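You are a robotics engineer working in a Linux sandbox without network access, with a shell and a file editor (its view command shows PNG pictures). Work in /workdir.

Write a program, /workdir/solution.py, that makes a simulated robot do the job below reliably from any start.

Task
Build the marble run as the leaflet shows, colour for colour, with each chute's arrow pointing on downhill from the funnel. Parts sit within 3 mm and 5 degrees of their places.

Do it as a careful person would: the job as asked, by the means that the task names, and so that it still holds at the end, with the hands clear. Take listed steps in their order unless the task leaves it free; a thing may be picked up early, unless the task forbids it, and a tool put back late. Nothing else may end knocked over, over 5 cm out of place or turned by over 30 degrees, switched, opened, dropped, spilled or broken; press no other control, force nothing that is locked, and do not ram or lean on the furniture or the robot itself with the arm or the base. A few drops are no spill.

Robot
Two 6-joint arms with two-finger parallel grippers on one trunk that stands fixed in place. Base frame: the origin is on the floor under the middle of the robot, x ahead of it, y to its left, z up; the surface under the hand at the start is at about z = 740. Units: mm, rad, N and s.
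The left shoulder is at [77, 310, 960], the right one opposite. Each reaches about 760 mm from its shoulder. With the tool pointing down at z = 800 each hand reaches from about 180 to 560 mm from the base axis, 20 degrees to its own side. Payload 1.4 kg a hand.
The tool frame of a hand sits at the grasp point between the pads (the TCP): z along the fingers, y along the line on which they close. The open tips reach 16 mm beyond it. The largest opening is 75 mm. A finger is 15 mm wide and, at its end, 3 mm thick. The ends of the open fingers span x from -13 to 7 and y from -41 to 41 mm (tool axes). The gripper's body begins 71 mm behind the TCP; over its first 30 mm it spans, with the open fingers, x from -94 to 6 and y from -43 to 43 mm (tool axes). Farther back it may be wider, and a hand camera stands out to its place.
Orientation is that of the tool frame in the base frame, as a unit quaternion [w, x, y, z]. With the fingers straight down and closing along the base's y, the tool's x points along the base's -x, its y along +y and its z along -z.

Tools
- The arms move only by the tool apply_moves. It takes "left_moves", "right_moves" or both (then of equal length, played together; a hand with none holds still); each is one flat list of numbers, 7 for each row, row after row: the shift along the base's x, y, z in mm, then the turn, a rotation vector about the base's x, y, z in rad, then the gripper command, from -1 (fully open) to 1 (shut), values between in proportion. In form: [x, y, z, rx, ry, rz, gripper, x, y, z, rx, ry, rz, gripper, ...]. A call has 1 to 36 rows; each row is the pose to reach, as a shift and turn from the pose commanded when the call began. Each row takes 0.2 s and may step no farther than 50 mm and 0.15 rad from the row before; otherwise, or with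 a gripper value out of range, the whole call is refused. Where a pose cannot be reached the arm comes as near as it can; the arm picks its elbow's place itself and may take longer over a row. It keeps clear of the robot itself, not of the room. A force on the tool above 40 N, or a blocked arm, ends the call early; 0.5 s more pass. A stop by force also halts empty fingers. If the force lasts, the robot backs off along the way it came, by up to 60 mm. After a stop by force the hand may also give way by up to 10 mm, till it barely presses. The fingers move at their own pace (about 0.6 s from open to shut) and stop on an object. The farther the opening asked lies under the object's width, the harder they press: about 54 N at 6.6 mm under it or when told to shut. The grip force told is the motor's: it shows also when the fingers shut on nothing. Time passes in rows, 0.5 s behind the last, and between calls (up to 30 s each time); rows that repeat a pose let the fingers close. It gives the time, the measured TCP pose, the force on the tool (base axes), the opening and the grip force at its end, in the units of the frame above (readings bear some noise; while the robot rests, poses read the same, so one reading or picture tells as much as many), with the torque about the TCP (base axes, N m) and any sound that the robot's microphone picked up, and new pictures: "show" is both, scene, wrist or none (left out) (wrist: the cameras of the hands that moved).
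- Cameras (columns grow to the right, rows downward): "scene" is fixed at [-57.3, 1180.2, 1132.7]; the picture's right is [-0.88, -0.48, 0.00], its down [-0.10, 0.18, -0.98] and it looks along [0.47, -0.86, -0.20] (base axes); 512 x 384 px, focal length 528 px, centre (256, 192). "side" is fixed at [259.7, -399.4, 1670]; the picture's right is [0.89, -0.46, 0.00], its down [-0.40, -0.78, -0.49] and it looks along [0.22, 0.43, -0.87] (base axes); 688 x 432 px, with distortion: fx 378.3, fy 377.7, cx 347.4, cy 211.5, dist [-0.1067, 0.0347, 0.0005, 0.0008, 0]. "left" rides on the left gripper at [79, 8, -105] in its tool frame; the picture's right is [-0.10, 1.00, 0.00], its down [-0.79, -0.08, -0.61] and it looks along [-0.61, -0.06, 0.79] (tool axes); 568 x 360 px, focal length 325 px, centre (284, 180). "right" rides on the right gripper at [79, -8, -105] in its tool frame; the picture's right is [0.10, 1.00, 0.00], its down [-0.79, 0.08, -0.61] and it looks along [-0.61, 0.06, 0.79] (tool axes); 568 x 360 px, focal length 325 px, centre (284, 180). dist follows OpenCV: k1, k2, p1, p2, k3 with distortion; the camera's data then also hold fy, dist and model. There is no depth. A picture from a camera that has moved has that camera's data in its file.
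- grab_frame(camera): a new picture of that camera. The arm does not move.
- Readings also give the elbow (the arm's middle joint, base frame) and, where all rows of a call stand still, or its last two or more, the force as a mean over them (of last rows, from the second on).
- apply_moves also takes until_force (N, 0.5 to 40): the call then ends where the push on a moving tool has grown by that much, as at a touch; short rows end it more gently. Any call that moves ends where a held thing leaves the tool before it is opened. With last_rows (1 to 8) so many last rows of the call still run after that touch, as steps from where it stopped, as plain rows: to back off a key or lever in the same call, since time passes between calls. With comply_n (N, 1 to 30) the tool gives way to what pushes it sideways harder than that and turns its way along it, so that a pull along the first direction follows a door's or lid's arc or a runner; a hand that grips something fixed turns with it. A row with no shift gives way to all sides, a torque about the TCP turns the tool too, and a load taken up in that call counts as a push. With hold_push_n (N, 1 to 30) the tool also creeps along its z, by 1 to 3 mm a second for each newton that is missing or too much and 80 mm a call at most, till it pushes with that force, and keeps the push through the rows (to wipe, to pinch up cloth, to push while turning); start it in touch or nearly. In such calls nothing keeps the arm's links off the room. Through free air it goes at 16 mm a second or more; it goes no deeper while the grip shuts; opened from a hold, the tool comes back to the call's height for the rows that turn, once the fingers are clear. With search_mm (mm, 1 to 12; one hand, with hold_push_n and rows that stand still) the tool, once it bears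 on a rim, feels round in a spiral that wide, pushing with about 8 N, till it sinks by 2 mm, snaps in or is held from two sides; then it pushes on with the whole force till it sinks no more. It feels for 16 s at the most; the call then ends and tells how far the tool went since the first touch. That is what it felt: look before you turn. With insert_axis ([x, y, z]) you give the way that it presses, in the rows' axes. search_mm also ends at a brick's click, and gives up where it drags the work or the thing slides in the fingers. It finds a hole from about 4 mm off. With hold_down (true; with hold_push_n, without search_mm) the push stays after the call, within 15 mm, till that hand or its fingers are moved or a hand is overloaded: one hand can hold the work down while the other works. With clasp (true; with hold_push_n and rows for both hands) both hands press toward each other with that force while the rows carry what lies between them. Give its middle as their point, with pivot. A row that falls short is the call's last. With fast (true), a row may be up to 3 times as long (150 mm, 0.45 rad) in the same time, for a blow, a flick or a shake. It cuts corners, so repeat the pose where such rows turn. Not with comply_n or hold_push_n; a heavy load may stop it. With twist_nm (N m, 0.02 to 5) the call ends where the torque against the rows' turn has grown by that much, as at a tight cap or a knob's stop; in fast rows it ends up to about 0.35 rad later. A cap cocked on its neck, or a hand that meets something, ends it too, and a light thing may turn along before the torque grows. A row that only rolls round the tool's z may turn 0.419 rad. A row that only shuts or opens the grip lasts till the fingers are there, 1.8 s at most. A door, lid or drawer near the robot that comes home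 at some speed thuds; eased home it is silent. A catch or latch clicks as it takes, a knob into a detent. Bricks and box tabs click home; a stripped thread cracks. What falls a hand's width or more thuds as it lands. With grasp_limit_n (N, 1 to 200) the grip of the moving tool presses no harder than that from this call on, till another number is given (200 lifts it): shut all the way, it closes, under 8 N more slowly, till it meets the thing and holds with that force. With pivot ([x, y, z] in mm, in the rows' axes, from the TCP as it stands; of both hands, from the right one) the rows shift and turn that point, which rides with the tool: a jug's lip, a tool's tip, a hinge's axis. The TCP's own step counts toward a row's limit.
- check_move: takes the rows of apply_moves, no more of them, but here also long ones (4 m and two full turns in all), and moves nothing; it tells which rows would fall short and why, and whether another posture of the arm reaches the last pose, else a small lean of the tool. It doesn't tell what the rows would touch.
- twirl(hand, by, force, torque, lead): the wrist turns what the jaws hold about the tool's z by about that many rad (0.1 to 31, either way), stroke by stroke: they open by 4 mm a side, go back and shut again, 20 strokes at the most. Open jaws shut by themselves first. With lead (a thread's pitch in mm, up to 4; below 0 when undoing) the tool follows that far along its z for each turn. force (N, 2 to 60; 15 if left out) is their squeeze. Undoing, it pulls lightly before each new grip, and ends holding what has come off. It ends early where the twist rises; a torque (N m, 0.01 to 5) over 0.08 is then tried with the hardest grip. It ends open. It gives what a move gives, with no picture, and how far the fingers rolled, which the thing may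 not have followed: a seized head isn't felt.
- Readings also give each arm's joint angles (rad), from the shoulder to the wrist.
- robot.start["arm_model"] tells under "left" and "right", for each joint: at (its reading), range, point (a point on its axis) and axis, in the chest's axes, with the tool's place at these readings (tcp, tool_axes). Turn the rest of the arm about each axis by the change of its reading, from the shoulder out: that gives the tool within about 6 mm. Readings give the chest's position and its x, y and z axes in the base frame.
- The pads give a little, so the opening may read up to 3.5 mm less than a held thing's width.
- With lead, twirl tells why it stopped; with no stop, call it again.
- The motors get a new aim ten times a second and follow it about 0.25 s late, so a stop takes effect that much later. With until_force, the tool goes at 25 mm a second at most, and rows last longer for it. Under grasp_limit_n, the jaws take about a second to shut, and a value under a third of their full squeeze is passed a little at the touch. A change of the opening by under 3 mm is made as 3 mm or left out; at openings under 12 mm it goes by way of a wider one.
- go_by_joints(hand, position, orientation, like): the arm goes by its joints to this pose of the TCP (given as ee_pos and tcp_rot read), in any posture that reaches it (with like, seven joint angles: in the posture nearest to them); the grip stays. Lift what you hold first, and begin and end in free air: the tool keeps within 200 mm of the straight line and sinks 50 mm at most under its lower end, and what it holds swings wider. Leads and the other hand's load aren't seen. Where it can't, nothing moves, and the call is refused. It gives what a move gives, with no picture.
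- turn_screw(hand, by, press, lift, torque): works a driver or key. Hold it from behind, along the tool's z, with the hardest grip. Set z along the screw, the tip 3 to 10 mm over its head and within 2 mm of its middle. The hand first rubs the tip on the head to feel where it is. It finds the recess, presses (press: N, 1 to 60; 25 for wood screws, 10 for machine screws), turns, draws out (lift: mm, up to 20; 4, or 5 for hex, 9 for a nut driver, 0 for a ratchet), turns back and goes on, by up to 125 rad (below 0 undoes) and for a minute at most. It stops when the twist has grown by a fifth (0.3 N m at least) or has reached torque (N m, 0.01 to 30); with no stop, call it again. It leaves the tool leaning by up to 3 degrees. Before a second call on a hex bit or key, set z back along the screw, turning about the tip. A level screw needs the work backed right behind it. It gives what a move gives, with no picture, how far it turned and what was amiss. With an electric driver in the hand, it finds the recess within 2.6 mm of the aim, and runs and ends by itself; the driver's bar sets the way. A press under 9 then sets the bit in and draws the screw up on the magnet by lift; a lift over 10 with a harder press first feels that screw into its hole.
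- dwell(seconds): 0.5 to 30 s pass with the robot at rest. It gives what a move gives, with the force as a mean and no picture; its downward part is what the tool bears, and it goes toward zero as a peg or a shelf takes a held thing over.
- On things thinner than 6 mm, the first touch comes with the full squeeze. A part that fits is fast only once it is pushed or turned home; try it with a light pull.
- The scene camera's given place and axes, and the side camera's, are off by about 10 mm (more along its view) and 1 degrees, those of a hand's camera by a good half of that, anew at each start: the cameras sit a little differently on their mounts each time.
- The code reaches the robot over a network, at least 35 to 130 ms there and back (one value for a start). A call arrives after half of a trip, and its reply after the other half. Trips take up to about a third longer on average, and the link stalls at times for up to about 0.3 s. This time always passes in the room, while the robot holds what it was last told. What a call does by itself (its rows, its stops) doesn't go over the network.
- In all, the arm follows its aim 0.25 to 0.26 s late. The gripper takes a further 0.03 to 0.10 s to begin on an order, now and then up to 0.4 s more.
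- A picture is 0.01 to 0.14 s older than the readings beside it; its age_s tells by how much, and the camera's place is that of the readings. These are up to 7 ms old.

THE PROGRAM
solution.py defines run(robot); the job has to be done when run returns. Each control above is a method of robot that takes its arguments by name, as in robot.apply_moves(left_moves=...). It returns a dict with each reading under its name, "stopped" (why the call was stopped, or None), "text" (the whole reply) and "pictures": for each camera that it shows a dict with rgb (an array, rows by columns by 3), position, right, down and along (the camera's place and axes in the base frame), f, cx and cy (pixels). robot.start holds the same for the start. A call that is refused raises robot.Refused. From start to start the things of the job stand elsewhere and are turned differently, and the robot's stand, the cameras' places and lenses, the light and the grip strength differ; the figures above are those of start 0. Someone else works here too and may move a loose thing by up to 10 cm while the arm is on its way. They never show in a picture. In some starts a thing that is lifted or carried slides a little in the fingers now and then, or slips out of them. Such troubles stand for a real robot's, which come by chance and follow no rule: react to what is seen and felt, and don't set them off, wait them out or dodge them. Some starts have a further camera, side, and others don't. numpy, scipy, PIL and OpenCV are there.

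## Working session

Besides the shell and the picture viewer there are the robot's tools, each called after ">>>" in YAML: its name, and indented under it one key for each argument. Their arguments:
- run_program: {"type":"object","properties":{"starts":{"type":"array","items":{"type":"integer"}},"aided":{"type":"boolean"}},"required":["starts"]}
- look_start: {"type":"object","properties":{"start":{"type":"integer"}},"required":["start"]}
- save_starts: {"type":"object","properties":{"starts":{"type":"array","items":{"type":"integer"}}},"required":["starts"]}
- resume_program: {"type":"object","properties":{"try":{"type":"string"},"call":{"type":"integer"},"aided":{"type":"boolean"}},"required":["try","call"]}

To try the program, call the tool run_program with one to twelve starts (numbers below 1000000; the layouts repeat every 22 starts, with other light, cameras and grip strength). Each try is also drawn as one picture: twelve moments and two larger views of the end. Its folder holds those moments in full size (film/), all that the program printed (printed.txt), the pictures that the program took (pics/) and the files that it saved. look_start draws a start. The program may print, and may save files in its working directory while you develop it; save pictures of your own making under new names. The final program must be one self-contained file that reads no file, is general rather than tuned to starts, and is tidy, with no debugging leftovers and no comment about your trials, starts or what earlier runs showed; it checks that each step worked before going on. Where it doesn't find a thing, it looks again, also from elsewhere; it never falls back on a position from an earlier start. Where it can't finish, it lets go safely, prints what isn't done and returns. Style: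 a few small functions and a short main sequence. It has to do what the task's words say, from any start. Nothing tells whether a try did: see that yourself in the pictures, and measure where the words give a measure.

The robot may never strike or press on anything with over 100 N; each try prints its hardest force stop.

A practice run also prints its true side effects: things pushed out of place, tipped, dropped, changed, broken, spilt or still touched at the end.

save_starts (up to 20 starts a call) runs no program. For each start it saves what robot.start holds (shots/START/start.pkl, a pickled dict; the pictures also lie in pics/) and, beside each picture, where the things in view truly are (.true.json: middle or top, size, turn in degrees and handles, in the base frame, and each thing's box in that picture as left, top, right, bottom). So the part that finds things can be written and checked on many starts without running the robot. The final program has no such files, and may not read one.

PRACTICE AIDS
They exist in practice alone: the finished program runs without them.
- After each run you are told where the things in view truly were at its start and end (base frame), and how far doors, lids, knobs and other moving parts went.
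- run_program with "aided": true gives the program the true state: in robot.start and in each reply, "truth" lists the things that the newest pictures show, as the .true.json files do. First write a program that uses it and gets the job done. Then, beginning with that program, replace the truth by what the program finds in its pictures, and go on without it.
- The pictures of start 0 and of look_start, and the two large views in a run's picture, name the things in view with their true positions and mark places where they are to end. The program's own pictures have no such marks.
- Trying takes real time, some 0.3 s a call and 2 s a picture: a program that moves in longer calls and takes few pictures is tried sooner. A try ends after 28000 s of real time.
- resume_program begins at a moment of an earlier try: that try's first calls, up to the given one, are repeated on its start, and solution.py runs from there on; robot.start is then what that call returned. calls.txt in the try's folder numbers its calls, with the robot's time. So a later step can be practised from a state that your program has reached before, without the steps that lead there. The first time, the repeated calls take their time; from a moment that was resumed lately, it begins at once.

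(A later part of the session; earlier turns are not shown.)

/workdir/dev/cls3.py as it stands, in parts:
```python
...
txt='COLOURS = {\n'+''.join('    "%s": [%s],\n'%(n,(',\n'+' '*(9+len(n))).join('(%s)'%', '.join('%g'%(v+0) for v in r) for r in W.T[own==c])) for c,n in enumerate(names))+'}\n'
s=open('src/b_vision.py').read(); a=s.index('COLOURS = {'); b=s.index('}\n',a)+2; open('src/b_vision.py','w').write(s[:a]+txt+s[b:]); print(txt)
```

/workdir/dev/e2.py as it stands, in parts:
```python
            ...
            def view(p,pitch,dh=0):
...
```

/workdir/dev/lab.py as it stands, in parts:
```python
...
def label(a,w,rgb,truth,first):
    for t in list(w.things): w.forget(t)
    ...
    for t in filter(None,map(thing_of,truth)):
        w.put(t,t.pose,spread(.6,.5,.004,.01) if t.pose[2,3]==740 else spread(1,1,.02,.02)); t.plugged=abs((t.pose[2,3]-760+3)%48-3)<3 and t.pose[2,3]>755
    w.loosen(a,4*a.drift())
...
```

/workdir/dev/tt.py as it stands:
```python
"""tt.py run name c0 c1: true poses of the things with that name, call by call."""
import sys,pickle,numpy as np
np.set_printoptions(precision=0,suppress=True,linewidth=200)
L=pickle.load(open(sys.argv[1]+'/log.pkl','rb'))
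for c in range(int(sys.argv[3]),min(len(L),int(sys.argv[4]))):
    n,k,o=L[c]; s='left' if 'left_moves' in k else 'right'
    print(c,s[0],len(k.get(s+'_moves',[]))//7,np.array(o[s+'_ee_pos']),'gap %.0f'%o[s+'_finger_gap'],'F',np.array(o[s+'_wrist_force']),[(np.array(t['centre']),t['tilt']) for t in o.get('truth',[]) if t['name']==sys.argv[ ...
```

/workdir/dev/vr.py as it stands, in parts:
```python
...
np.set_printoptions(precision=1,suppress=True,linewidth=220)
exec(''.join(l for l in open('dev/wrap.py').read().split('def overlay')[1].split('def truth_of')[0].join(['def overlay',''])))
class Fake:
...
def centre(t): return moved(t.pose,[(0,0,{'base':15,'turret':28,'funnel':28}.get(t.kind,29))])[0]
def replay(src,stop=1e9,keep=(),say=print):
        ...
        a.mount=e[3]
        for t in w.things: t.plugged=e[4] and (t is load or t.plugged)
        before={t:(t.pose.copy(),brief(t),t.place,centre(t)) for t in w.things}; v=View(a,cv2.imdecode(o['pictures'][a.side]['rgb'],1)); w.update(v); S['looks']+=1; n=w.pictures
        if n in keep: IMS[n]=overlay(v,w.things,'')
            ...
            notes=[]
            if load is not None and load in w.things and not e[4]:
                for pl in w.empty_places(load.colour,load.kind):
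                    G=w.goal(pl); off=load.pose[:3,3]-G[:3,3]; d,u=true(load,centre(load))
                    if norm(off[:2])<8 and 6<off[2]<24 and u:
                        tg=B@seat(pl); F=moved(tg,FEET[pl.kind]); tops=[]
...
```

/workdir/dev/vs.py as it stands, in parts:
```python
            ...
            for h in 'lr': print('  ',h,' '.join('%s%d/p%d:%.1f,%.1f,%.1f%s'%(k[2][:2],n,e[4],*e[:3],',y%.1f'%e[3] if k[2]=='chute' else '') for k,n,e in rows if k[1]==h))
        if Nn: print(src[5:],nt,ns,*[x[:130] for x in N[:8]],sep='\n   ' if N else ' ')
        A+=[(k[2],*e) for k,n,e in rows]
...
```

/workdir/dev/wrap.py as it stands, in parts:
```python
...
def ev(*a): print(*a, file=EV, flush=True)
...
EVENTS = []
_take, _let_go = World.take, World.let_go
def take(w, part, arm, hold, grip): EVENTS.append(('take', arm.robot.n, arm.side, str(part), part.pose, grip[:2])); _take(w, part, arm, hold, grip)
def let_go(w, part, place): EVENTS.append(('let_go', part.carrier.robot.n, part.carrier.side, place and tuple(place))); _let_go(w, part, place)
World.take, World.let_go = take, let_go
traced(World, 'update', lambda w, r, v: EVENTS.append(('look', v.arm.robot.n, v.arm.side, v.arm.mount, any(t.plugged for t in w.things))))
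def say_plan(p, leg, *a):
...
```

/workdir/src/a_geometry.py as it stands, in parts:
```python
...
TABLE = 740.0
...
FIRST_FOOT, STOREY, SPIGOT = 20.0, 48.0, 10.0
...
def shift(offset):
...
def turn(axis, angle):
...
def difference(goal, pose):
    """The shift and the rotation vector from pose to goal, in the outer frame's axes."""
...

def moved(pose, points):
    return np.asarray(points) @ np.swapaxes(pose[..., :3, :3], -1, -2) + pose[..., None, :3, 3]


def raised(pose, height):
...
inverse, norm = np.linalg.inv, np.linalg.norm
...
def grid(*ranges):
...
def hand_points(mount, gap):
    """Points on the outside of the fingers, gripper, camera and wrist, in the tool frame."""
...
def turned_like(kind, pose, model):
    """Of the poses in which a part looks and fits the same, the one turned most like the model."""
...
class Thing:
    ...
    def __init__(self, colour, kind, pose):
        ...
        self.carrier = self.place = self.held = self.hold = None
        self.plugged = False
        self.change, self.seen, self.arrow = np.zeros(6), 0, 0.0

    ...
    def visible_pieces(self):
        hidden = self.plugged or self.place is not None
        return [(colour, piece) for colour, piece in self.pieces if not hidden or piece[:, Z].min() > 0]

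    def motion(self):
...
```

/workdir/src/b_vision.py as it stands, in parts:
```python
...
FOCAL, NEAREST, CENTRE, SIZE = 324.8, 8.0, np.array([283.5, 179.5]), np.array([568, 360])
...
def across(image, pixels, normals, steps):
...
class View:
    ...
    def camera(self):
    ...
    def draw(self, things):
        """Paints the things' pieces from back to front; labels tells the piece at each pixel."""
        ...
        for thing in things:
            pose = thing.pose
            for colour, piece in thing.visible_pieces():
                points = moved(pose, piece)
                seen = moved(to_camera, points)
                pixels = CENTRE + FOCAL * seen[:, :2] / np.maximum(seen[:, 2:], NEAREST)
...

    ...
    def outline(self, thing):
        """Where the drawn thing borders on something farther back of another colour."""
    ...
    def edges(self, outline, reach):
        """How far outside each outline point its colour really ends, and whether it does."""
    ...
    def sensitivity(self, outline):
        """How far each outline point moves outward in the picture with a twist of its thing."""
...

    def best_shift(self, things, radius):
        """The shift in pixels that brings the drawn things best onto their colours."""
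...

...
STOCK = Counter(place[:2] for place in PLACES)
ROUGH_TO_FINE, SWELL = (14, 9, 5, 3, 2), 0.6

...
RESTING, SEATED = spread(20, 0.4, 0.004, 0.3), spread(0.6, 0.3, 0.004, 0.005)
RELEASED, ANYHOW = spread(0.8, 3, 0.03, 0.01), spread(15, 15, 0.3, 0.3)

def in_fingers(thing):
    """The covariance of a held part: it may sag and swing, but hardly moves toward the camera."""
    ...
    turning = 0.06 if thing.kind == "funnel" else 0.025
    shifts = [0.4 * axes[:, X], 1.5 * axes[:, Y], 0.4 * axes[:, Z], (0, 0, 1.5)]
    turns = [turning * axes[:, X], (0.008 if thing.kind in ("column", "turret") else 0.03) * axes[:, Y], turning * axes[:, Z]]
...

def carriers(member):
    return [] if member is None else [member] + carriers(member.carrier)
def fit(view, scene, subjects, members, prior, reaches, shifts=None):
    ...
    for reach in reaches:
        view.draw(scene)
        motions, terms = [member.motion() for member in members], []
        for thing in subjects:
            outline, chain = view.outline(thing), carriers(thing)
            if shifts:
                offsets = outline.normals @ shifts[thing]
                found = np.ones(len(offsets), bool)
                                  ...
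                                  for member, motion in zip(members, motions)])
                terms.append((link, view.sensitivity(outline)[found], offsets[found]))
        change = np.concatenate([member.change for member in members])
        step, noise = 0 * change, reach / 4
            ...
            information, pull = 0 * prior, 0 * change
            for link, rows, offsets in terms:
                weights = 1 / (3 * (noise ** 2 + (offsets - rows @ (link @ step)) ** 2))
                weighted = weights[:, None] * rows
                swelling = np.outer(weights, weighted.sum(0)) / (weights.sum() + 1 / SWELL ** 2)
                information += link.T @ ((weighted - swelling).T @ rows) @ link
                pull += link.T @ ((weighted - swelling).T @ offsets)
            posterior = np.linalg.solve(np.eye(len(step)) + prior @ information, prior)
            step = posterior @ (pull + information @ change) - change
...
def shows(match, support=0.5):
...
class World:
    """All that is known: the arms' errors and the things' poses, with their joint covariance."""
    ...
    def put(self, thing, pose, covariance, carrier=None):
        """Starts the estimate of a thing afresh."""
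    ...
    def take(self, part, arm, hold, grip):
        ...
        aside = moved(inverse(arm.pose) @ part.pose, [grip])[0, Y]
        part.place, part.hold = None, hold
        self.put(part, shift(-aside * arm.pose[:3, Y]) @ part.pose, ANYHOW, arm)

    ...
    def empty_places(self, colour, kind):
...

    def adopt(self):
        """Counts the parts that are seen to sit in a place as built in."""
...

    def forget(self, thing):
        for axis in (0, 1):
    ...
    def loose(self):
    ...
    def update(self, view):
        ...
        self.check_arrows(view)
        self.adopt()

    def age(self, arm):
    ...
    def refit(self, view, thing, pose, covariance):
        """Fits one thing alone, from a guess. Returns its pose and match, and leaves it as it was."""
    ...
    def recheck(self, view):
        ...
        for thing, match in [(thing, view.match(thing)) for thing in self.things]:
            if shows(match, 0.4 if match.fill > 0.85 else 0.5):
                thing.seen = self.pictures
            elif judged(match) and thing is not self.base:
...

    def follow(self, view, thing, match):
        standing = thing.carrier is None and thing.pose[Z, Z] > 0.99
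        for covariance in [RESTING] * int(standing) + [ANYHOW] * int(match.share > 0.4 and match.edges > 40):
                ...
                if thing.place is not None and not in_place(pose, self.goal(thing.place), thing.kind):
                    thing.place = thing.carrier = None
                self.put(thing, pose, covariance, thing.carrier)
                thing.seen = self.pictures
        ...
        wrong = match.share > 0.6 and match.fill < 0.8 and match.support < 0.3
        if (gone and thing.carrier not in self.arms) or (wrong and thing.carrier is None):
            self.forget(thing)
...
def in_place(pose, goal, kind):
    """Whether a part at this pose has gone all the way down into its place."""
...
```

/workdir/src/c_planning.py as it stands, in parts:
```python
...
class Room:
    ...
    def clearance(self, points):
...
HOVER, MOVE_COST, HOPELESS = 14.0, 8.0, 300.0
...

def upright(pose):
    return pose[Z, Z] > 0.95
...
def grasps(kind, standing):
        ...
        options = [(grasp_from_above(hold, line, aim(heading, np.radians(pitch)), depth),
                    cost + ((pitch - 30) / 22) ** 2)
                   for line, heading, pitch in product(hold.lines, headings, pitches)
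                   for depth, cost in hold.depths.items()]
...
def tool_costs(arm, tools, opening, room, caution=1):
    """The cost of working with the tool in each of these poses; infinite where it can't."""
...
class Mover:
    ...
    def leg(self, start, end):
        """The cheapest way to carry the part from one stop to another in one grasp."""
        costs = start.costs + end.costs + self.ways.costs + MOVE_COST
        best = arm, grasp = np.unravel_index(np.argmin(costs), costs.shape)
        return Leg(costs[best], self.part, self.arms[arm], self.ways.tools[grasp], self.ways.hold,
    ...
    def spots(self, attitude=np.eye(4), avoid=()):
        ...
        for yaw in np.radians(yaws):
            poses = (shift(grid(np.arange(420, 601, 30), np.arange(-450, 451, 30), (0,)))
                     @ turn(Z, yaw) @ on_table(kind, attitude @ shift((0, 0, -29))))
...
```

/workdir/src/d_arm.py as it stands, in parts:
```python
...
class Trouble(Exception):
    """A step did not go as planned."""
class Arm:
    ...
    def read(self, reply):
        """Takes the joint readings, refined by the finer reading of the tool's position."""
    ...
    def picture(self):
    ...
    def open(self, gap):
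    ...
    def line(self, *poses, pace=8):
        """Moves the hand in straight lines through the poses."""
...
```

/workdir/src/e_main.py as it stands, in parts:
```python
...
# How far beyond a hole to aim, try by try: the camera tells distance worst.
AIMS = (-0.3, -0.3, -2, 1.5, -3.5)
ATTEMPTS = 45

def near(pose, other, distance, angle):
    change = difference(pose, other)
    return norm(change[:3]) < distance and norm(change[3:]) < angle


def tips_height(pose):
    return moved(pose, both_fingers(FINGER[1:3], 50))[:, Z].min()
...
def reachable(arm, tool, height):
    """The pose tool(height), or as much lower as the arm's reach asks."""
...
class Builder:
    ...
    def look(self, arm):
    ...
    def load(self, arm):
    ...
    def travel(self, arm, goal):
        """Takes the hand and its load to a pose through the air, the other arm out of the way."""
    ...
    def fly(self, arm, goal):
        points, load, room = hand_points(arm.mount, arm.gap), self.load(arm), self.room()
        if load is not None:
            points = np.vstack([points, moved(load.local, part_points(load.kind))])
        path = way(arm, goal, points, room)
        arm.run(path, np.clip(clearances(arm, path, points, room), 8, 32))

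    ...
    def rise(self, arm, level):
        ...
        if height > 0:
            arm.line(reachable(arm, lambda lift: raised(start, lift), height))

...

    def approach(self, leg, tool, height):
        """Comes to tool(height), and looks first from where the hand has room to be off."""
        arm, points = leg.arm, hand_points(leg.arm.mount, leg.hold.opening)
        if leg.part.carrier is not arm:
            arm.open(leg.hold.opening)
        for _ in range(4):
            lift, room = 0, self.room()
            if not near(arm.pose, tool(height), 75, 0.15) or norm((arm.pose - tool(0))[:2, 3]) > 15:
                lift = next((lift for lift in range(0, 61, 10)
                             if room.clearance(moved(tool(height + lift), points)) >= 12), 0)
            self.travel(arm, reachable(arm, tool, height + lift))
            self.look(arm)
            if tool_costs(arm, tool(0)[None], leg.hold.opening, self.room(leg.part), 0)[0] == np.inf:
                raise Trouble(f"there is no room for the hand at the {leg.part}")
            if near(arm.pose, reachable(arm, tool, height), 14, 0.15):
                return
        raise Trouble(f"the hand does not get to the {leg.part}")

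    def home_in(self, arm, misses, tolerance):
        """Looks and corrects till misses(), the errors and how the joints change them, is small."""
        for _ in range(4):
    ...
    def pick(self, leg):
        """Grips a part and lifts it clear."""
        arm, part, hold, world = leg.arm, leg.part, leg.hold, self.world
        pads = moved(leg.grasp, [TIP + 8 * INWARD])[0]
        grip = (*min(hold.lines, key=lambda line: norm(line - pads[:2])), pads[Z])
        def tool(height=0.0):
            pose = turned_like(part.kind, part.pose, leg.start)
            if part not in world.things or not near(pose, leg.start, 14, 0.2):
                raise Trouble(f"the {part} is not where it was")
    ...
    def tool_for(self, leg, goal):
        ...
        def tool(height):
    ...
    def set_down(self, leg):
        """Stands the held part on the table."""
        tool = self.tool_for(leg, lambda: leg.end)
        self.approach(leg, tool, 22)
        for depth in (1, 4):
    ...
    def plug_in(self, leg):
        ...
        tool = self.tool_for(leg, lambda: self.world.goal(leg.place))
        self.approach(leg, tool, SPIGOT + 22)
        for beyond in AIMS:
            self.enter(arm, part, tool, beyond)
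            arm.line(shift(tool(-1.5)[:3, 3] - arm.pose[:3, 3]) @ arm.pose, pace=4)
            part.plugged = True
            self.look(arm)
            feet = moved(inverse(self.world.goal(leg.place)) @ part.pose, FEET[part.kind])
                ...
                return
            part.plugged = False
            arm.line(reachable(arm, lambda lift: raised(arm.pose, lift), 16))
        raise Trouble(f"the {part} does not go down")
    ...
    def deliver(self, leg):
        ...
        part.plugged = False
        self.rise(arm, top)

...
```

```bash
cd /workdir; cat > dev/sw.py <<'EOF'
"""sw.py runs: residual swell of each thing in each picture."""
import sys; sys.path.insert(0,'dev')
from vr import *
import vr
from multiprocessing import Pool
def one(src):
    R=[]; up=World.update
    def update(w,v):
        up(w,v); v.draw(w.things)
        for t in w.things:
            if t.kind=='base': continue
            o=v.outline(t); d,f=v.edges(o,3); side=abs(o.normals@(v.camera[2,:2]/norm(v.camera[2,:2])))<.25
            lat=o.normals@(np.array([[0,1],[-1,0]])@v.camera[2,:2]); a,b=f&side&(lat>0),f&side&(lat<0)
            if min(a.sum(),b.sum())<5: continue
            L=np.log(across(v.light,o.pixels,o.normals,np.array([-3.,3.])).mean(2)+.002); c=L[:,0]-L[:,1]
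            R.append((src[5:]+v.arm.side[0],t.colour,t.kind,'held' if t.carrier is v.arm else 'seat' if t.place else 'loose',norm(centre(t)-v.camera[:3,3]),(np.median(d[a])+np.median(d[b]))/2,(np.median(c[a])+np.median(c[b]))/2,w.pictures))
    World.update=update; replay(src,say=lambda *a:0); World.update=up; return R
R=sum(Pool(2).map(one,sys.argv[1:],1),[]); pickle.dump(R,open('tmp/sw.pkl','wb'))
EOF
export OPENBLAS_NUM_THREADS=1; python dev/sw.py runs/020_start0 runs/021_*; cat > dev/sw2.py <<'EOF'
import pickle,numpy as np
R=pickle.load(open('tmp/sw.pkl','rb')); C=np.array([r[:4] for r in R]); D=np.array([r[4:] for r in R])
f=lambda m:'%5.2f±%.2f(%3d)'%(np.median(D[m,1]),1.48*np.median(abs(D[m,1]-np.median(D[m,1]))),m.sum()) if m.sum()>3 else ' '*15
print('camera; far>300, mid, near<190 loose, near seated, held; slope on contrast')
for c in np.unique(C[:,0]):
    m=C[:,0]==c; far=m&(D[:,0]>220); A=np.c_[np.ones(far.sum()),D[far,2]]; x=np.linalg.lstsq(A,np.clip(D[far,1],-1.2,1.2),rcond=None)[0]
    print(c,f(m&(D[:,0]>300)),f(m&(D[:,0]<300)&(D[:,0]>190)),*[f(m&(D[:,0]<190)&(C[:,3]==k)) for k in('loose','seat','held')],x.round(2))
for k in np.unique(C[:,1]): print(k,f((C[:,1]==k)&(D[:,0]>220)),f((C[:,1]==k)&(D[:,0]<190)&(C[:,3]=='seat')),f((C[:,1]==k)&(C[:,3]=='held')))
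EOF
python dev/sw2.py
```

```text
camera; far>300, mid, near<190 loose, near seated, held; slope on contrast
020_start0l  0.24±0.27( 54)  0.33±0.36( 84)  0.36±0.66( 19)  0.09±0.25( 20)  0.19±0.40( 39) [0.25 0.08]
020_start0r  0.11±0.28( 67)  0.12±0.52( 51)  0.72±0.58( 21)  0.09±0.25( 18)  0.55±0.77( 19) [0.15 0.05]
021_start1l  0.34±0.30( 55)  0.41±0.23( 64)  0.59±0.61( 31)  0.55±0.32( 36)  0.83±1.07( 38) [0.38 0.03]
021_start1r  0.01±0.25( 42)  0.05±0.48( 75)  0.33±0.53( 18)  0.10±0.38( 14)  0.19±0.41( 29) [0.08 0.08]
021_start2l  0.16±0.22( 61)  0.09±0.25(106)  0.29±0.56( 30)  0.06±0.36( 45)  0.76±0.48( 48) [0.29 0.2 ]
021_start2r -0.09±0.13( 74) -0.05±0.28(102)  0.17±0.42( 26)  0.50±0.74( 32)  0.64±0.41( 52) [0.05 0.05]
021_start3l  0.24±0.25(154)  0.47±0.20( 30)  0.60±0.62( 15)  0.09±0.14( 15)  0.58±0.35( 26) [0.21 0.12]
021_start3r -0.22±0.21(106) -0.10±0.42( 14)  0.25±0.79(  7)                  0.56±0.10(  5) [0.01 0.18]
021_start4l  0.17±0.15( 65)  0.21±0.32(123)  0.99±0.62( 19) -0.01±0.31( 31)  0.41±0.49( 52) [0.24 0.09]
021_start4r  0.05±0.32( 96)  0.01±0.32(107)  1.08±0.61( 28)  0.12±0.64( 26)  1.14±0.44( 62) [0.25 0.25]
blue  0.20±0.38(239)  0.43±0.45( 39)  0.97±0.38( 78)
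green -0.02±0.27(110)  0.45±0.58( 15)  0.56±0.36( 32)
orange  0.06±0.28(155)  0.03±0.27( 26)  0.01±0.35( 34)
pink  0.13±0.24(143)  0.42±0.20( 10)  1.94±0.39( 46)
purple  0.25±0.33( 86)  0.04±0.14( 20)  0.31±0.61( 11)
red  0.18±0.32(282)  0.04±0.32( 83)  0.27±0.55( 87)
teal  0.11±0.36(118)  0.37±0.19( 10)  0.50±0.38( 45)
yellow  0.00±0.45(173)  0.06±0.84( 35)  1.03±0.70( 47)
```

```bash
cd /workdir; python - <<'EOF'
s=open('src/b_vision.py').read()
def rep(a,b):
    global s
    assert s.count(a)==1,a
    s=s.replace(a,b)
rep('''                terms.append((link, view.sensitivity(outline)[found], offsets[found]))
''','''                terms.append((link, view.sensitivity(outline)[found], offsets[found] - SWELL0,
                              view.biases(outline)[found]))
''')
rep('''            for link, rows, offsets in terms:
                weights = 1 / (3 * (noise ** 2 + (offsets - rows @ (link @ step)) ** 2))
                weighted = weights[:, None] * rows
                swelling = np.outer(weights, weighted.sum(0)) / (weights.sum() + 1 / SWELL ** 2)
                information += link.T @ ((weighted - swelling).T @ rows) @ link
                pull += link.T @ ((weighted - swelling).T @ offsets)
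''','''            for link, rows, offsets, biases in terms:
                weights = 1 / (NW * (noise ** 2 + (offsets - rows @ (link @ step)) ** 2))[:, None]
                share = np.linalg.solve(biases.T @ (weights * biases) + np.eye(3), biases.T @ (weights * rows))
                weighted = weights * (rows - biases @ share)
                information += link.T @ (weighted.T @ rows) @ link
                pull += link.T @ (weighted.T @ offsets)
''')
rep('''    def best_shift(self, things, radius):''','''    def biases(self, outline):
        """How far, in pixels, blur may shift a whole outline, and shade its top and its bottom."""
        camera = self.camera
        upward = outline.normals @ camera[Z, :2]
        scale = FOCAL / norm(outline.points - camera[:3, 3], axis=1)
        return np.c_[np.full(len(scale), SWELL), TOPB * scale * np.maximum(upward, 0),
                     BOTB * scale * np.maximum(-upward, 0)]

    def best_shift(self, things, radius):''')
rep("ROUGH_TO_FINE, SWELL = (14, 9, 5, 3, 2), 0.6","ROUGH_TO_FINE, SWELL = (14, 9, 5, 3, 2), 0.2\nSWELL0, TOPB, BOTB, NW, HELD = 0.1, 0.6, 0.4, 3, 1.5")
rep("shifts = [0.4 * axes[:, X], 1.5 * axes[:, Y], 0.4 * axes[:, Z], (0, 0, 1.5)]","shifts = [HELD * axes[:, X], 1.5 * axes[:, Y], HELD * axes[:, Z], (0, 0, 1.5)]")
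open('src/b_vision.py','w').write(s)
EOF
export OPENBLAS_NUM_THREADS=1; R="runs/020_start0 runs/021_*"; python dev/vs.py -v $R;  SET="SWELL=.12;HELD=3" python dev/vs.py $R; SET="SWELL=.12;HELD=3;TOPB=1.2;BOTB=.8" python dev/vs.py $R; SET="SWELL=.12;HELD=3;NW=1.5" python dev/vs.py $R
```

```text
020_start0 15 10 1
   l co11/p39:-2.1,-0.4,-0.6 co19/p44:-1.8,-0.1,-0.1 co33/p47:-1.2,-0.1,-0.6 co43/p38:-0.2,-0.4,-1.7 co50/p30:-1.0,-0.5,-0.1 co66/p37:1.3,-0.2,-1.1 co73/p44:0.8,-0.6,-0.0 ch126/p44:1.7,0.4,-0.6,y-0.9
   r co27/p30:-1.5,-0.9,0.1 co59/p44:-1.5,-0.5,-0.7 ch90/p27:-0.7,-0.3,0.1,y0.8 co105/p59:-0.3,-0.0,0.0 ch115/p28:0.5,-0.6,-0.6,y-0.3
021_start1 15 14 7
   l co10/p44:-2.6,-0.2,-0.2 co36/p30:-0.6,0.8,-1.0 co43/p46:1.2,-0.4,-0.7 co53/p47:0.2,0.4,-0.0 ch95/p54:1.4,-1.4,-0.4,y0.0 tu118/p30:0.3,-0.4,0.7 fu131/p56:-0.3,0.8,-0.1 fu141/p58:1.4,0.5,0.8
   r co19/p37:-0.9,0.2,-0.5 co27/p30:-0.3,-0.1,-0.5 ch68/p26:2.0,-0.3,-1.3,y-0.5 co77/p62:0.3,-0.4,0.1 ch85/p35:2.2,-0.6,-1.4,y-0.5 tu106/p53:-2.5,-0.0,0.6 tu125/p37:0.1,-1.1,0.7
021_start2 15 13 24
   l co21/p47:0.2,0.3,0.1 co38/p30:-1.5,0.1,-0.5 co59/p48:0.1,-0.2,-0.6 ch104/p28:-0.5,0.4,-0.1,y-0.1 co112/p48:0.8,0.0,-0.6 ch129/p53:-1.2,0.2,-0.4,y2.0 tu150/p31:-1.4,-0.0,0.0 tu159/p38:-0.3,-0.4,-0.0 fu170/p58:-0.4,0.2,4.9
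   r co11/p63:0.3,-0.2,0.5 co29/p30:-1.4,0.6,0.1 co50/p45:-1.0,-0.1,0.0 ch67/p56:1.1,-0.7,0.6,y-0.2 ch121/p36:-0.1,-0.8,-0.5,y0.2 tu141/p54:-1.8,-0.6,1.6
021_start3 15 6 51
   l co9/p57:1.7,-1.4,-0.8 co16/p44:-0.9,-1.2,0.5 co33/p30:-1.2,0.9,-0.1 co42/p44:2.2,0.2,-1.1 co51/p37:-0.3,-0.7,0.1
   r co25/p31:-0.4,0.5,-0.2
021_start4 15 14 14
   l co9/p37:-0.6,0.4,-0.9 co68/p31:-1.6,-0.9,0.1 co80/p48:1.6,-0.1,-1.8 co116/p38:-0.9,0.5,-0.1 ch133/p45:1.2,1.0,-0.5,y-1.1 tu162/p31:-2.2,-0.1,0.8 fu182/p47:-1.2,0.5,-1.0
   r co20/p44:-1.9,-0.1,-0.7 co45/p44:-0.6,0.3,-0.9 co59/p30:-1.5,-0.9,-0.5 co89/p52:2.1,-0.1,-0.2 ch105/p26:-6.3,9.0,1.4,y9.7 ch124/p27:-1.2,-0.8,0.9,y0.7 tu152/p51:-1.8,0.1,0.3 tu172/p31:0.4,-0.1,0.1
column 38 mean [-0.4  -0.14 -0.4   0.  ] rms [1.25 0.54 0.66 0.  ] max [2.56 1.4  1.84 0.  ]
turret 9 mean [-1.01 -0.3   0.53  0.  ] rms [1.49 0.46 0.72 0.  ] max [2.53 1.06 1.58 0.  ]
funnel 4 mean [-0.14  0.5   1.16  0.  ] rms [0.96 0.54 2.54 0.  ] max [1.37 0.8  4.9  0.  ]
chute 13 mean [-0.    0.42 -0.22  0.75] rms [2.16 2.59 0.8  2.81] max [6.32 9.03 1.38 9.74]
notes 97
column 38 mean [-0.23 -0.1  -0.52  0.  ] rms [1.4  0.52 0.86 0.  ] max [2.76 1.46 2.42 0.  ]
turret 9 mean [-1.24 -0.28  0.61  0.  ] rms [1.56 0.41 0.76 0.  ] max [2.45 0.9  1.37 0.  ]
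funnel 4 mean [-0.6   0.49  1.08  0.  ] rms [1.23 0.53 2.3  0.  ] max [1.55 0.77 4.42 0.  ]
chute 13 mean [ 0.24  0.45 -0.35  0.7 ] rms [1.94 2.51 0.77 2.76] max [5.12 8.72 1.42 9.52]
notes 89
column 38 mean [-0.14 -0.14 -0.61  0.  ] rms [1.88 0.56 1.39 0.  ] max [8.21 1.42 7.14 0.  ]
turret 9 mean [-1.99 -0.29  0.9   0.  ] rms [2.24 0.43 1.06 0.  ] max [3.87 0.99 1.71 0.  ]
funnel 4 mean [-0.75  0.46  1.03  0.  ] rms [1.45 0.5  1.95 0.  ] max [2.2  0.76 3.72 0.  ]
chute 13 mean [ 0.12  0.32 -0.32  0.89] rms [2.01 2.54 0.87 2.8 ] max [5.42 8.79 1.65 9.54]
notes 75
column 37 mean [-0.27 -0.18 -0.57  0.  ] rms [1.56 0.73 0.97 0.  ] max [3.56 2.98 3.46 0.  ]
turret 9 mean [-1.86 -0.25  0.82  0.  ] rms [2.03 0.39 0.94 0.  ] max [3.05 0.83 1.5  0.  ]
funnel 4 mean [-0.4   0.5   0.96  0.  ] rms [1.16 0.55 2.01 0.  ] max [1.4  0.81 3.88 0.  ]
chute 13 mean [ 0.32  0.35 -0.36  5.29] rms [ 1.91  2.49  0.77 16.8 ] max [ 4.93  8.57  1.45 59.73]
notes 77
```

```bash
cd /workdir; export OPENBLAS_NUM_THREADS=1; R="runs/020_start0 runs/021_*"; sed -i 's/x\[:130\] for x in N\[:8\]/x[:110] for i,x in enumerate(N) if not i or x.split()[2:5]!=N[i-1].split()[2:5]][:12/' dev/vs.py; SET="SWELL0=.2;TOPB=.4;BOTB=.3" python dev/vs.py -n $R; R=runs/021_start4; python dev/mont.py tmp/m.png 3 0.8 $R/v102.jpg $R/v103.jpg $R/v105.jpg $R/v124.jpg runs/021_start2/v170.jpg runs/021_start2/v073.jpg runs/021_start2/v086.jpg runs/021_start1/v131.jpg runs/021_start1/v106.jpg
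```

```text
020_start0
   15
   10
   37 l askew red column(404,121,741 tilt3)
   41 l held red column err [-0.5 -0.8 -0.4] tilt 3/0
   52 l held green column err [ 3.3 -4.1 -8.6] tilt 21/1
   82 r held teal chute err [ 0.8 -3.9 -3.1] tilt 2/1
021_start1
   15
   14
   61 r held teal chute err [-12.   -9.6  24.1] tilt 5/22
   76 r held red column err [2.8 1.4 3.8] tilt 2/1
   104 r held pink turret err [ 1.2 -0.6  3.3] tilt 1/0
021_start2
   15
   14
   169 l held yellow funnel err [ 3.1 -1.4  3.1] tilt 0/1
021_start3
   15
   6
   60 r FALSE -purple chute(538,-196,739)
   68 r held teal chute err [-3.1  3.6  2.7] tilt 1/1
021_start4
   15
   14
   2 l FALSE +teal chute(653,-213,740) d42
   4 r ARROW teal chute 0
   104 r held teal chute err [-9.2 -4.1  4.4] tilt 1/4
column 38 mean [ 0.05 -0.15 -0.57  0.  ] rms [1.87 0.57 1.32 0.  ] max [8.82 1.25 7.29 0.  ]
turret 9 mean [-0.48 -0.24  0.34  0.  ] rms [1.26 0.38 0.63 0.  ] max [2.1  0.87 1.45 0.  ]
funnel 4 mean [-0.05  0.52  1.36  0.  ] rms [0.85 0.55 2.53 0.  ] max [1.21 0.78 4.79 0.  ]
chute 13 mean [-0.16  0.14 -0.16  0.4 ] rms [2.09 2.89 0.77 3.21] max [ 6.21  9.12  1.42 10.11]
notes 71
```

View /workdir/tmp/m.png

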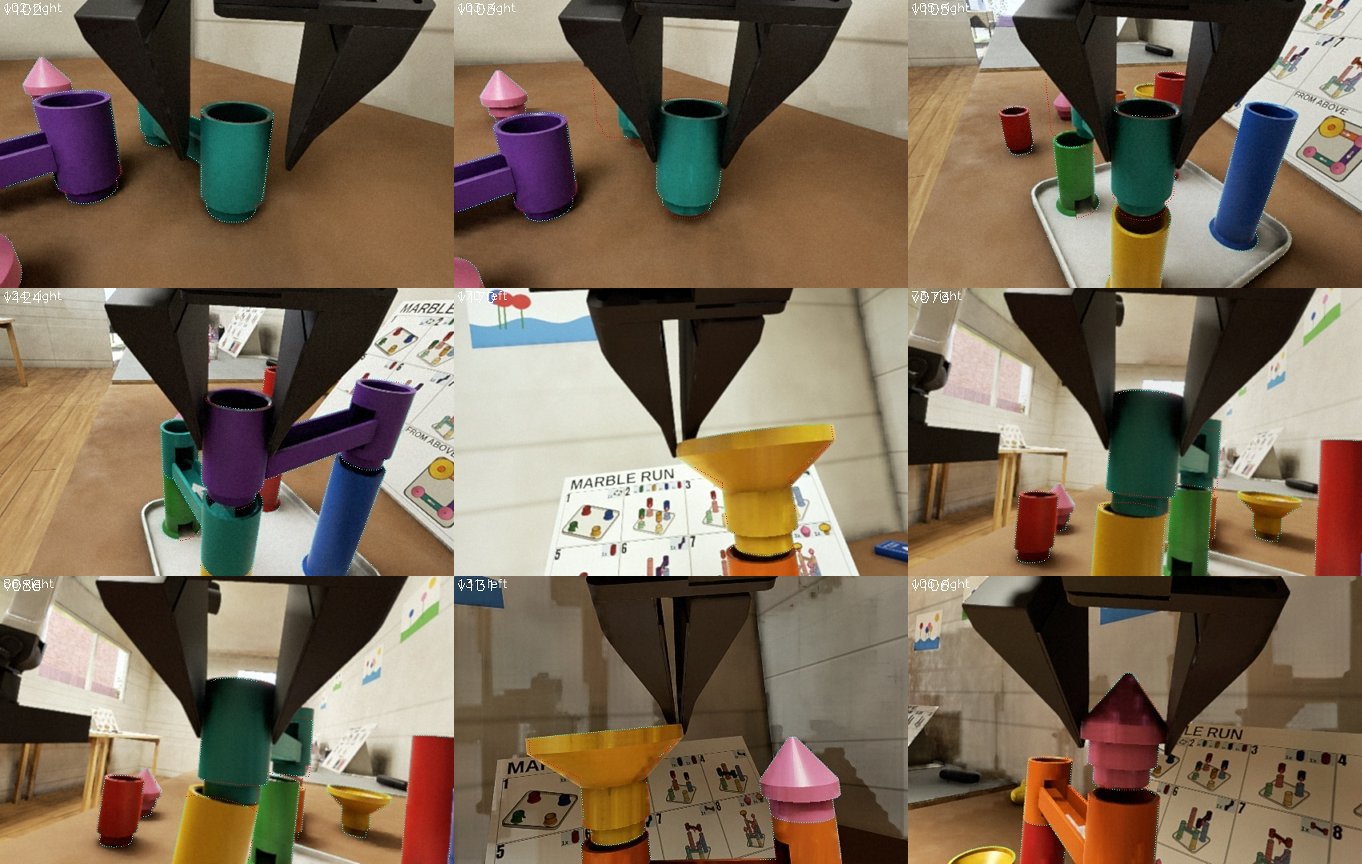

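```bash
cd /workdir; R=runs/021_start1; grep -E -A12 'look 58 ' $R/ev.txt | cut -c1-170; python dev/tt.py $R "teal chute" 150 175 | sed 's/array//g' | cut -c1-110 | grep '\[(('; python dev/mont.py tmp/m.png 4 0.6 $R/v059.jpg $R/v060.jpg $R/v061.jpg $R/v062.jpg $R/v063.jpg $R/v064.jpg $R/v067.jpg $R/v068.jpg
```

```text
  look 58 (call 161) r 0.1s corr [0.8 1.6 1.2] 0.2deg
    move 2 rows [-1.2 -0.9 -4.6] err [-0.7 -0.5 -1. ] bend 0.69
  look 59 (call 163) r 0.1s corr [-0.4  0.7 -0.1] 0.1deg
   homed 1.2 [1.  0.1 0.7]
    move 3 rows [ 0.  0. 18.] err [-1.3 -0.5 -3.1] bend 0.65
  look 60 (call 166) r 0.1s corr [-0.8  0.3 -2.6] 0.1deg held s0.86 chg 3.1mm 3.9deg viserr [ 3.   1.  -2.7]
   picked gap 34.8
    move 34 rows [ -62.1 -143.3   11.2] err [ 0.5 -0.2  6.9] bend 1.27
  look 61 (call 168) r 0.2s corr [ 3.3 -3.   5.5] 0.9deg held s0.96 chg 25.5mm 25.4deg
    move 22 rows [  6.9   7.6 -15.6] err [0.1 0.4 0.3] bend 0.47
  look 62 (call 170) r 0.1s corr [-3.8 -0.3 -2.4] 0.4deg held s0.78 chg 1.5mm 0.8deg viserr [ 2.3 -2.8 -1.4]
    move 3 rows [  2.5  -1.2 -11.1] err [-2.5 -0.7  0.3] bend 0.49
  look 63 (call 172) r 0.1s corr [0.2 1.3 0.5] 0.1deg held s0.75 chg 0.1mm 0.1deg viserr [ 4.1 -3.4 -1.3]
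152 l 1 [670.  72. 856.] gap 34 F [-0.  0.  2.] [(([ 628., -184.,  769.]), 0)]
154 l 1 [669.  72. 854.] gap 54 F [-4.  2.  1.] [(([ 628., -184.,  769.]), 0)]
159 r 1 [ 620. -229.  839.] gap 54 F [2. 0. 1.] [(([ 628., -184.,  769.]), 0)]
161 r 1 [ 624. -229.  797.] gap 54 F [1. 0. 2.] [(([ 628., -184.,  769.]), 0)]
163 r 1 [ 622. -231.  791.] gap 54 F [-5. -1.  0.] [(([ 628., -184.,  769.]), 0)]
166 r 1 [ 622. -232.  807.] gap 35 F [ 2.  0. -2.] [(([ 620., -183.,  782.]), 2)]
168 r 1 [ 567. -386.  828.] gap 34 F [0. 0. 4.] [(([ 528., -343.,  783.]), 22)]
170 r 1 [ 575. -376.  806.] gap 34 F [-2.  0.  2.] [(([ 511., -352.,  780.]), 1)]
172 r 1 [ 576. -378.  795.] gap 34 F [5. 0. 5.] [(([ 513., -350.,  770.]), 1)]
174 r 1 [ 574. -378.  790.] gap 54 F [-5.  2.  0.] [(([ 513., -350.,  769.]), 0)]
```

View /workdir/tmp/m.png

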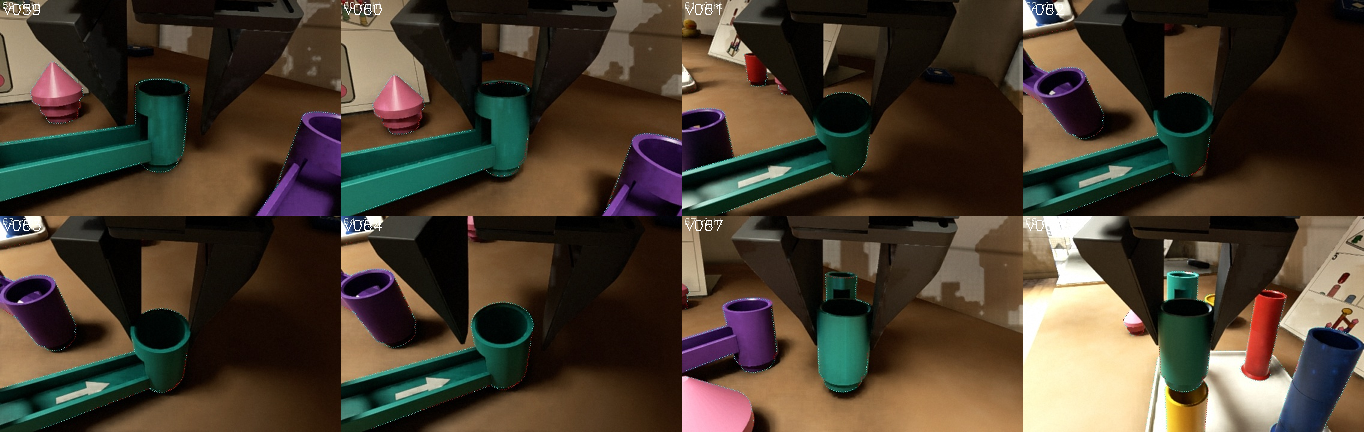

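```bash
cd /workdir; cp -r src src_v2; cat > dev/ed.py <<'EOF'
class Ed:
    def __init__(s,name): s.p='/workdir/'+(name if '/' in name else 'src/'+name+'.py'); s.t=open(s.p).read()
    def rep(s,a,b):
        assert s.t.count(a)==1,(s.t.count(a),a); s.t=s.t.replace(a,b); open(s.p,'w').write(s.t); return s
    def cut(s,a,z,b):
        assert s.t.count(a)==1,(s.t.count(a),a); i=s.t.index(a); j=s.t.index(z,i+1); s.t=s.t[:i]+b+s.t[j:]; open(s.p,'w').write(s.t); return s
EOF
python - <<'EOF'
import sys; sys.path.insert(0,'dev')
from ed import Ed
g=Ed('a_geometry')
g.rep('''        self.plugged = False
''','''        self.rim = TABLE
''')
g.rep('''        hidden = self.plugged or self.place is not None
        return [(colour, piece) for colour, piece in self.pieces if not hidden or piece[:, Z].min() > 0]
''','''        """The pieces, placed, without the spigots that are sunk below the rim they go into."""
        pieces = [(colour, moved(self.pose, piece)) for colour, piece in self.pieces]
        return [(colour, points) for colour, points in pieces if points[:, Z].mean() > self.rim]
''')
v=Ed('b_vision')
v.rep('''            pose = thing.pose
            for colour, piece in thing.visible_pieces():
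                points = moved(pose, piece)
''','''            for colour, points in thing.visible_pieces():
''')
v.rep("SWELL0, TOPB, BOTB, NW, HELD = 0.1, 0.6, 0.4, 3, 1.5","SWELL0, TOPB, BOTB, NW, HELD = 0.17, 0.5, 0.35, 3, 1.5")
v.cut("def in_fingers(thing):","def carriers",'''def in_fingers(thing, swing=0.0):
    """The covariance of a held part's pose: it may shift a little and turn about the pads."""
    axes, contact = thing.local[:3, :3].T, inverse(thing.local)[:3, 3]
    turns = {"funnel": (0.06, 0.03, 0.06), "chute": (0.04, 0.03, 0.04)}.get(thing.kind, (0.025, 0.008, 0.025))
    modes = [(*way, 0, 0, 0) for way in HELD * np.eye(3)]
    modes += [(*np.cross(contact, axis), *axis) for axis in (axes * np.add(turns, (0, swing, 0))).T]
    return np.transpose(modes) @ modes


def slipped_poses(thing):
    """Poses that a held part may have slid or turned into."""
    pose, hand = thing.pose, thing.carrier.pose
    poses = [hand @ turn(Y, swing) @ thing.local for swing in (0, -0.2, 0.2, -0.4, 0.4)]
    if thing.kind == "chute":
        tube = shift((np.copysign(55, inverse(thing.local)[X, 3]), 0, 0))
        poses += [pose @ tube @ turn(Z, yaw) @ inverse(tube) for yaw in (-0.15, 0.15)]
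    return poses + [raised(pose, -8)]


''')
v.rep('''        part.place, part.hold = None, hold
''','''        part.place, part.hold, part.rim = None, hold, TABLE
''')
v.cut("    def adopt(self):","    def forget",'''    def adopt(self, view):
        """Counts the parts that are seen to sit in a place as built in."""
        for part in self.loose():
            for place in self.empty_places(part.colour, part.kind):
                goal = turned_like(part.kind, self.goal(place), part.pose)
                if part.seen == self.pictures and near(part.pose, goal, 16, 0.3):
                    part.rim = goal[Z, 3] + SPIGOT
                    pose, match = self.refit(view, part, goal, RELEASED)
                    if match.support > view.match(part).support - 0.1 and in_place(pose, goal, part.kind):
                        self.put(part, pose, SEATED, self.base)
                        part.place = place

''')
v.rep('''        self.adopt()
''','''        self.adopt(view)
''')
v.rep('''        view.draw(scene)
        result = thing.pose, view.match(thing)
        thing.local, thing.change = before
        return result
''','''        view.draw(scene)
        result = thing.pose, view.match(thing)
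        thing.local, thing.change = before
        view.draw(self.things)
        return result
''')
v.rep('''            if shows(match, 0.4 if match.fill > 0.85 else 0.5):
''','''            if thing.carrier is view.arm:
                changed |= self.follow_load(view, thing, match)
            elif shows(match, 0.4 if match.fill > 0.85 else 0.5):
''')
v.rep('''    def follow(self, view, thing, match):
''','''    def follow_load(self, view, part, match):
        """Takes the way a part sits in the fingers anew when it is first seen there or has slid."""
        pose, covariance, first = part.pose, 9 * in_fingers(part, 0.03), part.seen < self.pictures - 1
        if match.support < 0.85 and pose[Z, 3] > part.rim - 5:
            fits = [self.refit(view, part, guess, covariance) for guess in slipped_poses(part)]
            gain, pose = max(((better.support - match.support - 0.4 * norm(difference(pose, part.pose)[3:]), pose)
                              for pose, better in fits if better.edges > 0.6 * match.edges),
                             key=lambda entry: entry[0], default=(0, pose))
            if gain > 0.1:
                self.put(part, pose, in_fingers(part), view.arm)
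                return True
        if part.seen < 0:
            part.held = part.local
        part.seen = self.pictures
        return False

    def follow(self, view, thing, match):
''')
v.rep(", first = part.pose, 9 * in_fingers(part, 0.03), part.seen < self.pictures - 1"," = part.pose, 9 * in_fingers(part, 0.03)")
v.rep("part.place, part.hold, part.rim = None, hold, TABLE","part.place, part.hold, part.rim, part.seen = None, hold, TABLE, -1")
v.rep('''                    thing.place = thing.carrier = None
''','''                    thing.place, thing.carrier, thing.rim = None, None, TABLE
''')
v.rep('''        if (gone and thing.carrier not in self.arms) or (wrong''','''        if gone or (wrong''')
g.rep('''def moved(pose, points):''','''def near(pose, other, distance, angle):
    change = difference(pose, other)
    return norm(change[:3]) < distance and norm(change[3:]) < angle


def moved(pose, points):''')
m=Ed('e_main')
m.cut("def near(pose, other","def tips_height","")
m.rep('''        self.approach(leg, tool, SPIGOT + 22)
''','''        self.approach(leg, tool, SPIGOT + 22)
        part.rim = leg.end[Z, 3] + SPIGOT
''')
m.rep('''            part.plugged = True
''','').rep('''            part.plugged = False
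            arm.line(reachable''','''            arm.line(reachable''').rep('''        part.plugged = False
        self.rise''','''        self.rise''')
m.rep('''        tool = self.tool_for(leg, lambda: leg.end)
''','''        tool, leg.part.rim = self.tool_for(leg, lambda: leg.end), TABLE
''')
m.rep("AIMS = (-0.3, -0.3, -2, 1.5, -3.5)","AIMS = (-0.6, -0.6, 1.8, -2.8, 3.6)")
m.rep('''            if part not in world.things or not near(pose, leg.start, 14, 0.2):''','''            if part not in world.things or part.place != perch or not near(pose, leg.start, 14, 0.2):''')
m.rep('''        arm, part, hold, world = leg.arm, leg.part, leg.hold, self.world
''','''        arm, part, hold, world, perch = leg.arm, leg.part, leg.hold, self.world, leg.part.place
''')
m.cut("    def approach(self, leg","    def home_in",'''    def approach(self, leg, tool, height):
        """Comes to tool(height), and looks first from where the hand and its load have room to be off."""
        arm, loaded = leg.arm, leg.part.carrier is leg.arm
        if not loaded:
            arm.open(leg.hold.opening)
        points = hand_points(arm.mount, arm.gap)
        for _ in range(4):
            lift, room = 0, self.room()
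            if not near(arm.pose, tool(height), 75, 0.15) or norm((arm.pose - tool(0))[:2, 3]) > 15:
                lifts = range(30 if loaded and leg.part.kind == "chute" else 0, 61, 10)
                lift = next((lift for lift in lifts if room.clearance(moved(tool(height + lift), points)) >= 12), 0)
            self.travel(arm, reachable(arm, tool, height + lift))
            self.look(arm)
            if tool_costs(arm, tool(0)[None], leg.hold.opening, self.room(leg.part), 0)[0] == np.inf:
                raise Trouble(f"there is no room for the hand at the {leg.part}")
            if near(arm.pose, reachable(arm, tool, height), 14, 0.15):
                return
        raise Trouble(f"the hand does not get to the {leg.part}")

''')
p=Ed('c_planning')
p.rep('''                    cost + ((pitch - 30) / 22) ** 2)
''','''                    cost + ((pitch - 30) / 22) ** 2 + 4 * (kind == "chute" and abs(np.cos(heading)) > 0.8))
''')
p.rep("grid(np.arange(420, 601, 30), np.arange(-450, 451, 30), (0,))","grid(np.arange(430, 611, 30), np.arange(-390, 421, 30), (0,))")
p.rep('''        costs = start.costs + end.costs + self.ways.costs + MOVE_COST
''','''        costs = start.costs + end.costs + self.ways.costs + MOVE_COST + near_edge(end.pose[:3, 3])
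''')
p.rep('''def upright(pose):''','''def near_edge(points):
    """Grows from 0 as points come near the edge of the table, or beyond it."""
    return np.maximum(np.maximum(480 - points[..., X], abs(points[..., Y]) - 330), 0) / 50


def upright(pose):''')
w=Ed('dev/wrap.py')
w.rep("any(t.plugged for t in w.things)","next((t.rim for t in w.things if t.carrier is v.arm),740)")
w.rep("EVENTS.append(('take', arm.robot.n,","ev('   arrow %.0f' % part.arrow) if part.kind == 'chute' else 0; EVENTS.append(('take', arm.robot.n,")
w.rep("World.take, World.let_go = take, let_go","World.take, World.let_go = take, let_go\ntraced(World, 'forget', lambda w, r, t: t.carrier in w.arms and EVENTS.append(('forget', t.carrier.robot.n, t.carrier.side)))")
r=Ed('dev/vr.py')
r.rep("        for t in w.things: t.plugged=e[4] and (t is load or t.plugged)\n","""        if load is not None:
            if isinstance(e[4],bool): load.rim=next((w.goal(p)[2,3]+10 for p in w.empty_places(load.colour,load.kind) if norm((w.goal(p)-load.pose)[:3,3])<25),740)
            else: load.rim=e[4]
""")
r.rep("load in w.things and not e[4]:","load in w.things:").rep("and 6<off[2]<24 and u:","and 11<off[2]<24 and u:")
l=Ed('dev/lab.py'); l.rep("t.plugged=abs((t.pose[2,3]-760+3)%48-3)<3 and t.pose[2,3]>755","t.rim=t.pose[2,3]+10 if abs((t.pose[2,3]-760+3)%48-3)<3 and t.pose[2,3]>755 else 740")
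Ed('dev/vs.py').rep("print(src[5:],nt,ns,*[","print('%s %d %d'%(src[5:],nt,ns),*[")
EOF
export OPENBLAS_NUM_THREADS=1; R="runs/020_start0 runs/021_*"; python dev/vs.py -n -v $R | grep -v '^0.* [0-9]* [0-9]* [0-9]*$'
```

```text
   l co11/p39:-1.5,-0.4,-0.6 co19/p44:-1.4,-0.1,-0.2 co33/p47:-1.2,-0.0,-0.6 co43/p37:0.2,-0.0,-1.4 co50/p30:-1.0,-0.5,-0.0 co66/p37:2.5,-0.0,-1.2 co73/p44:0.9,-0.5,-0.1 ch126/p44:1.6,0.4,-0.6,y-1.0
   r co27/p31:4.4,-0.1,-4.4 co59/p44:-1.4,-0.5,-0.6 ch90/p27:-0.1,-0.3,-0.2,y0.9 co105/p59:0.2,-0.0,0.1 ch115/p28:0.4,-0.6,-0.5,y-0.4
020_start0 15 10
   26 r held yellow column err [ 2.5  3.1 -3.3] tilt 4/1
   82 r held teal chute err [ 0.8 -3.5 -2.8] tilt 2/1
   l co10/p44:-1.5,-0.2,-0.4 co36/p30:-0.6,0.8,-0.9 co43/p46:1.7,-0.5,-0.7 co53/p47:0.5,0.4,0.0 ch95/p54:1.3,-1.5,-0.6,y0.2 tu118/p30:0.6,-0.4,0.5 fu131/p56:0.3,0.8,0.3 fu141/p58:1.3,0.4,0.9
   r co19/p37:-1.1,0.4,-0.2 co27/p30:-0.4,-0.1,-0.2 ch69/p26:1.6,-0.5,-0.9,y-0.8 co77/p62:1.5,-0.2,-0.2 ch85/p35:2.0,-0.6,-1.2,y-0.4 tu106/p53:-1.8,-0.1,0.9 tu125/p37:0.7,-0.8,0.4
021_start1 15 14
   64 r askew teal chute(512,-363,742)
   71 r held teal chute err [ 1.1  2.1 -3.3] tilt 2/1
   76 r held red column err [2.8 1.7 3.9] tilt 1/1
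   104 r held pink turret err [ 1.6 -0.7  3.2] tilt 1/0
   l co21/p47:0.3,0.3,0.1 co38/p30:-1.4,0.1,-0.6 co59/p48:0.6,-0.2,-0.6 ch104/p28:-0.8,0.6,0.3,y-0.5 co112/p48:0.7,0.1,-0.8 ch129/p54:-2.1,0.2,0.1,y3.2 tu150/p31:-0.9,0.1,-0.1 tu159/p38:0.3,-0.6,-0.2 fu170/p58:-1.2,0.2,5.2
   r co11/p63:0.7,-0.0,0.5 co29/p30:-1.4,0.6,0.1 co50/p45:-1.2,-0.0,0.1 ch67/p56:1.9,-0.2,0.6,y0.0 ch121/p36:-0.5,-0.8,-0.3,y0.2 tu141/p54:-1.9,-0.6,1.4
021_start2 15 14
   169 l held yellow funnel err [ 1.8 -0.7  3.8] tilt 1/1
   l co9/p57:2.5,-1.4,-0.9 co16/p44:-0.8,-1.2,0.6 co33/p30:-0.7,0.8,-0.4 co42/p43:2.6,0.2,-1.2 co51/p37:-0.3,-0.6,0.3
   r co25/p31:-0.8,0.5,0.2
021_start3 14 6
   60 r FALSE -purple chute(533,-199,739)
   68 r held teal chute err [-2.9  4.   3.1] tilt 1/1
   l co9/p38:-0.6,0.4,-0.8 co68/p31:-1.5,-0.9,0.0 co80/p48:1.5,-0.1,-1.6 co116/p38:-0.7,0.5,0.0 ch133/p45:0.5,1.3,-0.1,y-1.3 tu162/p31:-2.0,-0.1,0.8 fu182/p47:-1.0,0.5,-0.7
   r co20/p44:-1.3,-0.1,-0.9 co45/p44:-0.9,0.2,-0.7 co59/p30:-1.0,-0.9,-0.8 co89/p52:2.6,-0.0,-0.1 ch124/p27:-0.6,-0.5,0.7,y0.3 tu152/p51:-1.1,-0.1,1.0 tu172/p31:0.2,-0.1,0.2
021_start4 15 14
   2 l FALSE +teal chute(655,-211,740) d44
   108 r held teal chute err [-0.   1.  -1.3] tilt 4/1
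   118 l not adopted red column(610,108,855)
column 38 mean [ 0.02 -0.09 -0.49  0.  ] rms [1.46 0.51 0.96 0.  ] max [4.39 1.44 4.4  0.  ]
turret 9 mean [-0.66 -0.3   0.54  0.  ] rms [1.25 0.41 0.74 0.  ] max [2.04 0.83 1.44 0.  ]
funnel 4 mean [-0.13  0.5   1.42  0.  ] rms [1.02 0.54 2.67 0.  ] max [1.33 0.82 5.2  0.  ]
chute 12 mean [ 0.44 -0.2  -0.22  0.04] rms [1.32 0.73 0.58 1.13] max [2.12 1.46 1.17 3.25]
notes 22
```

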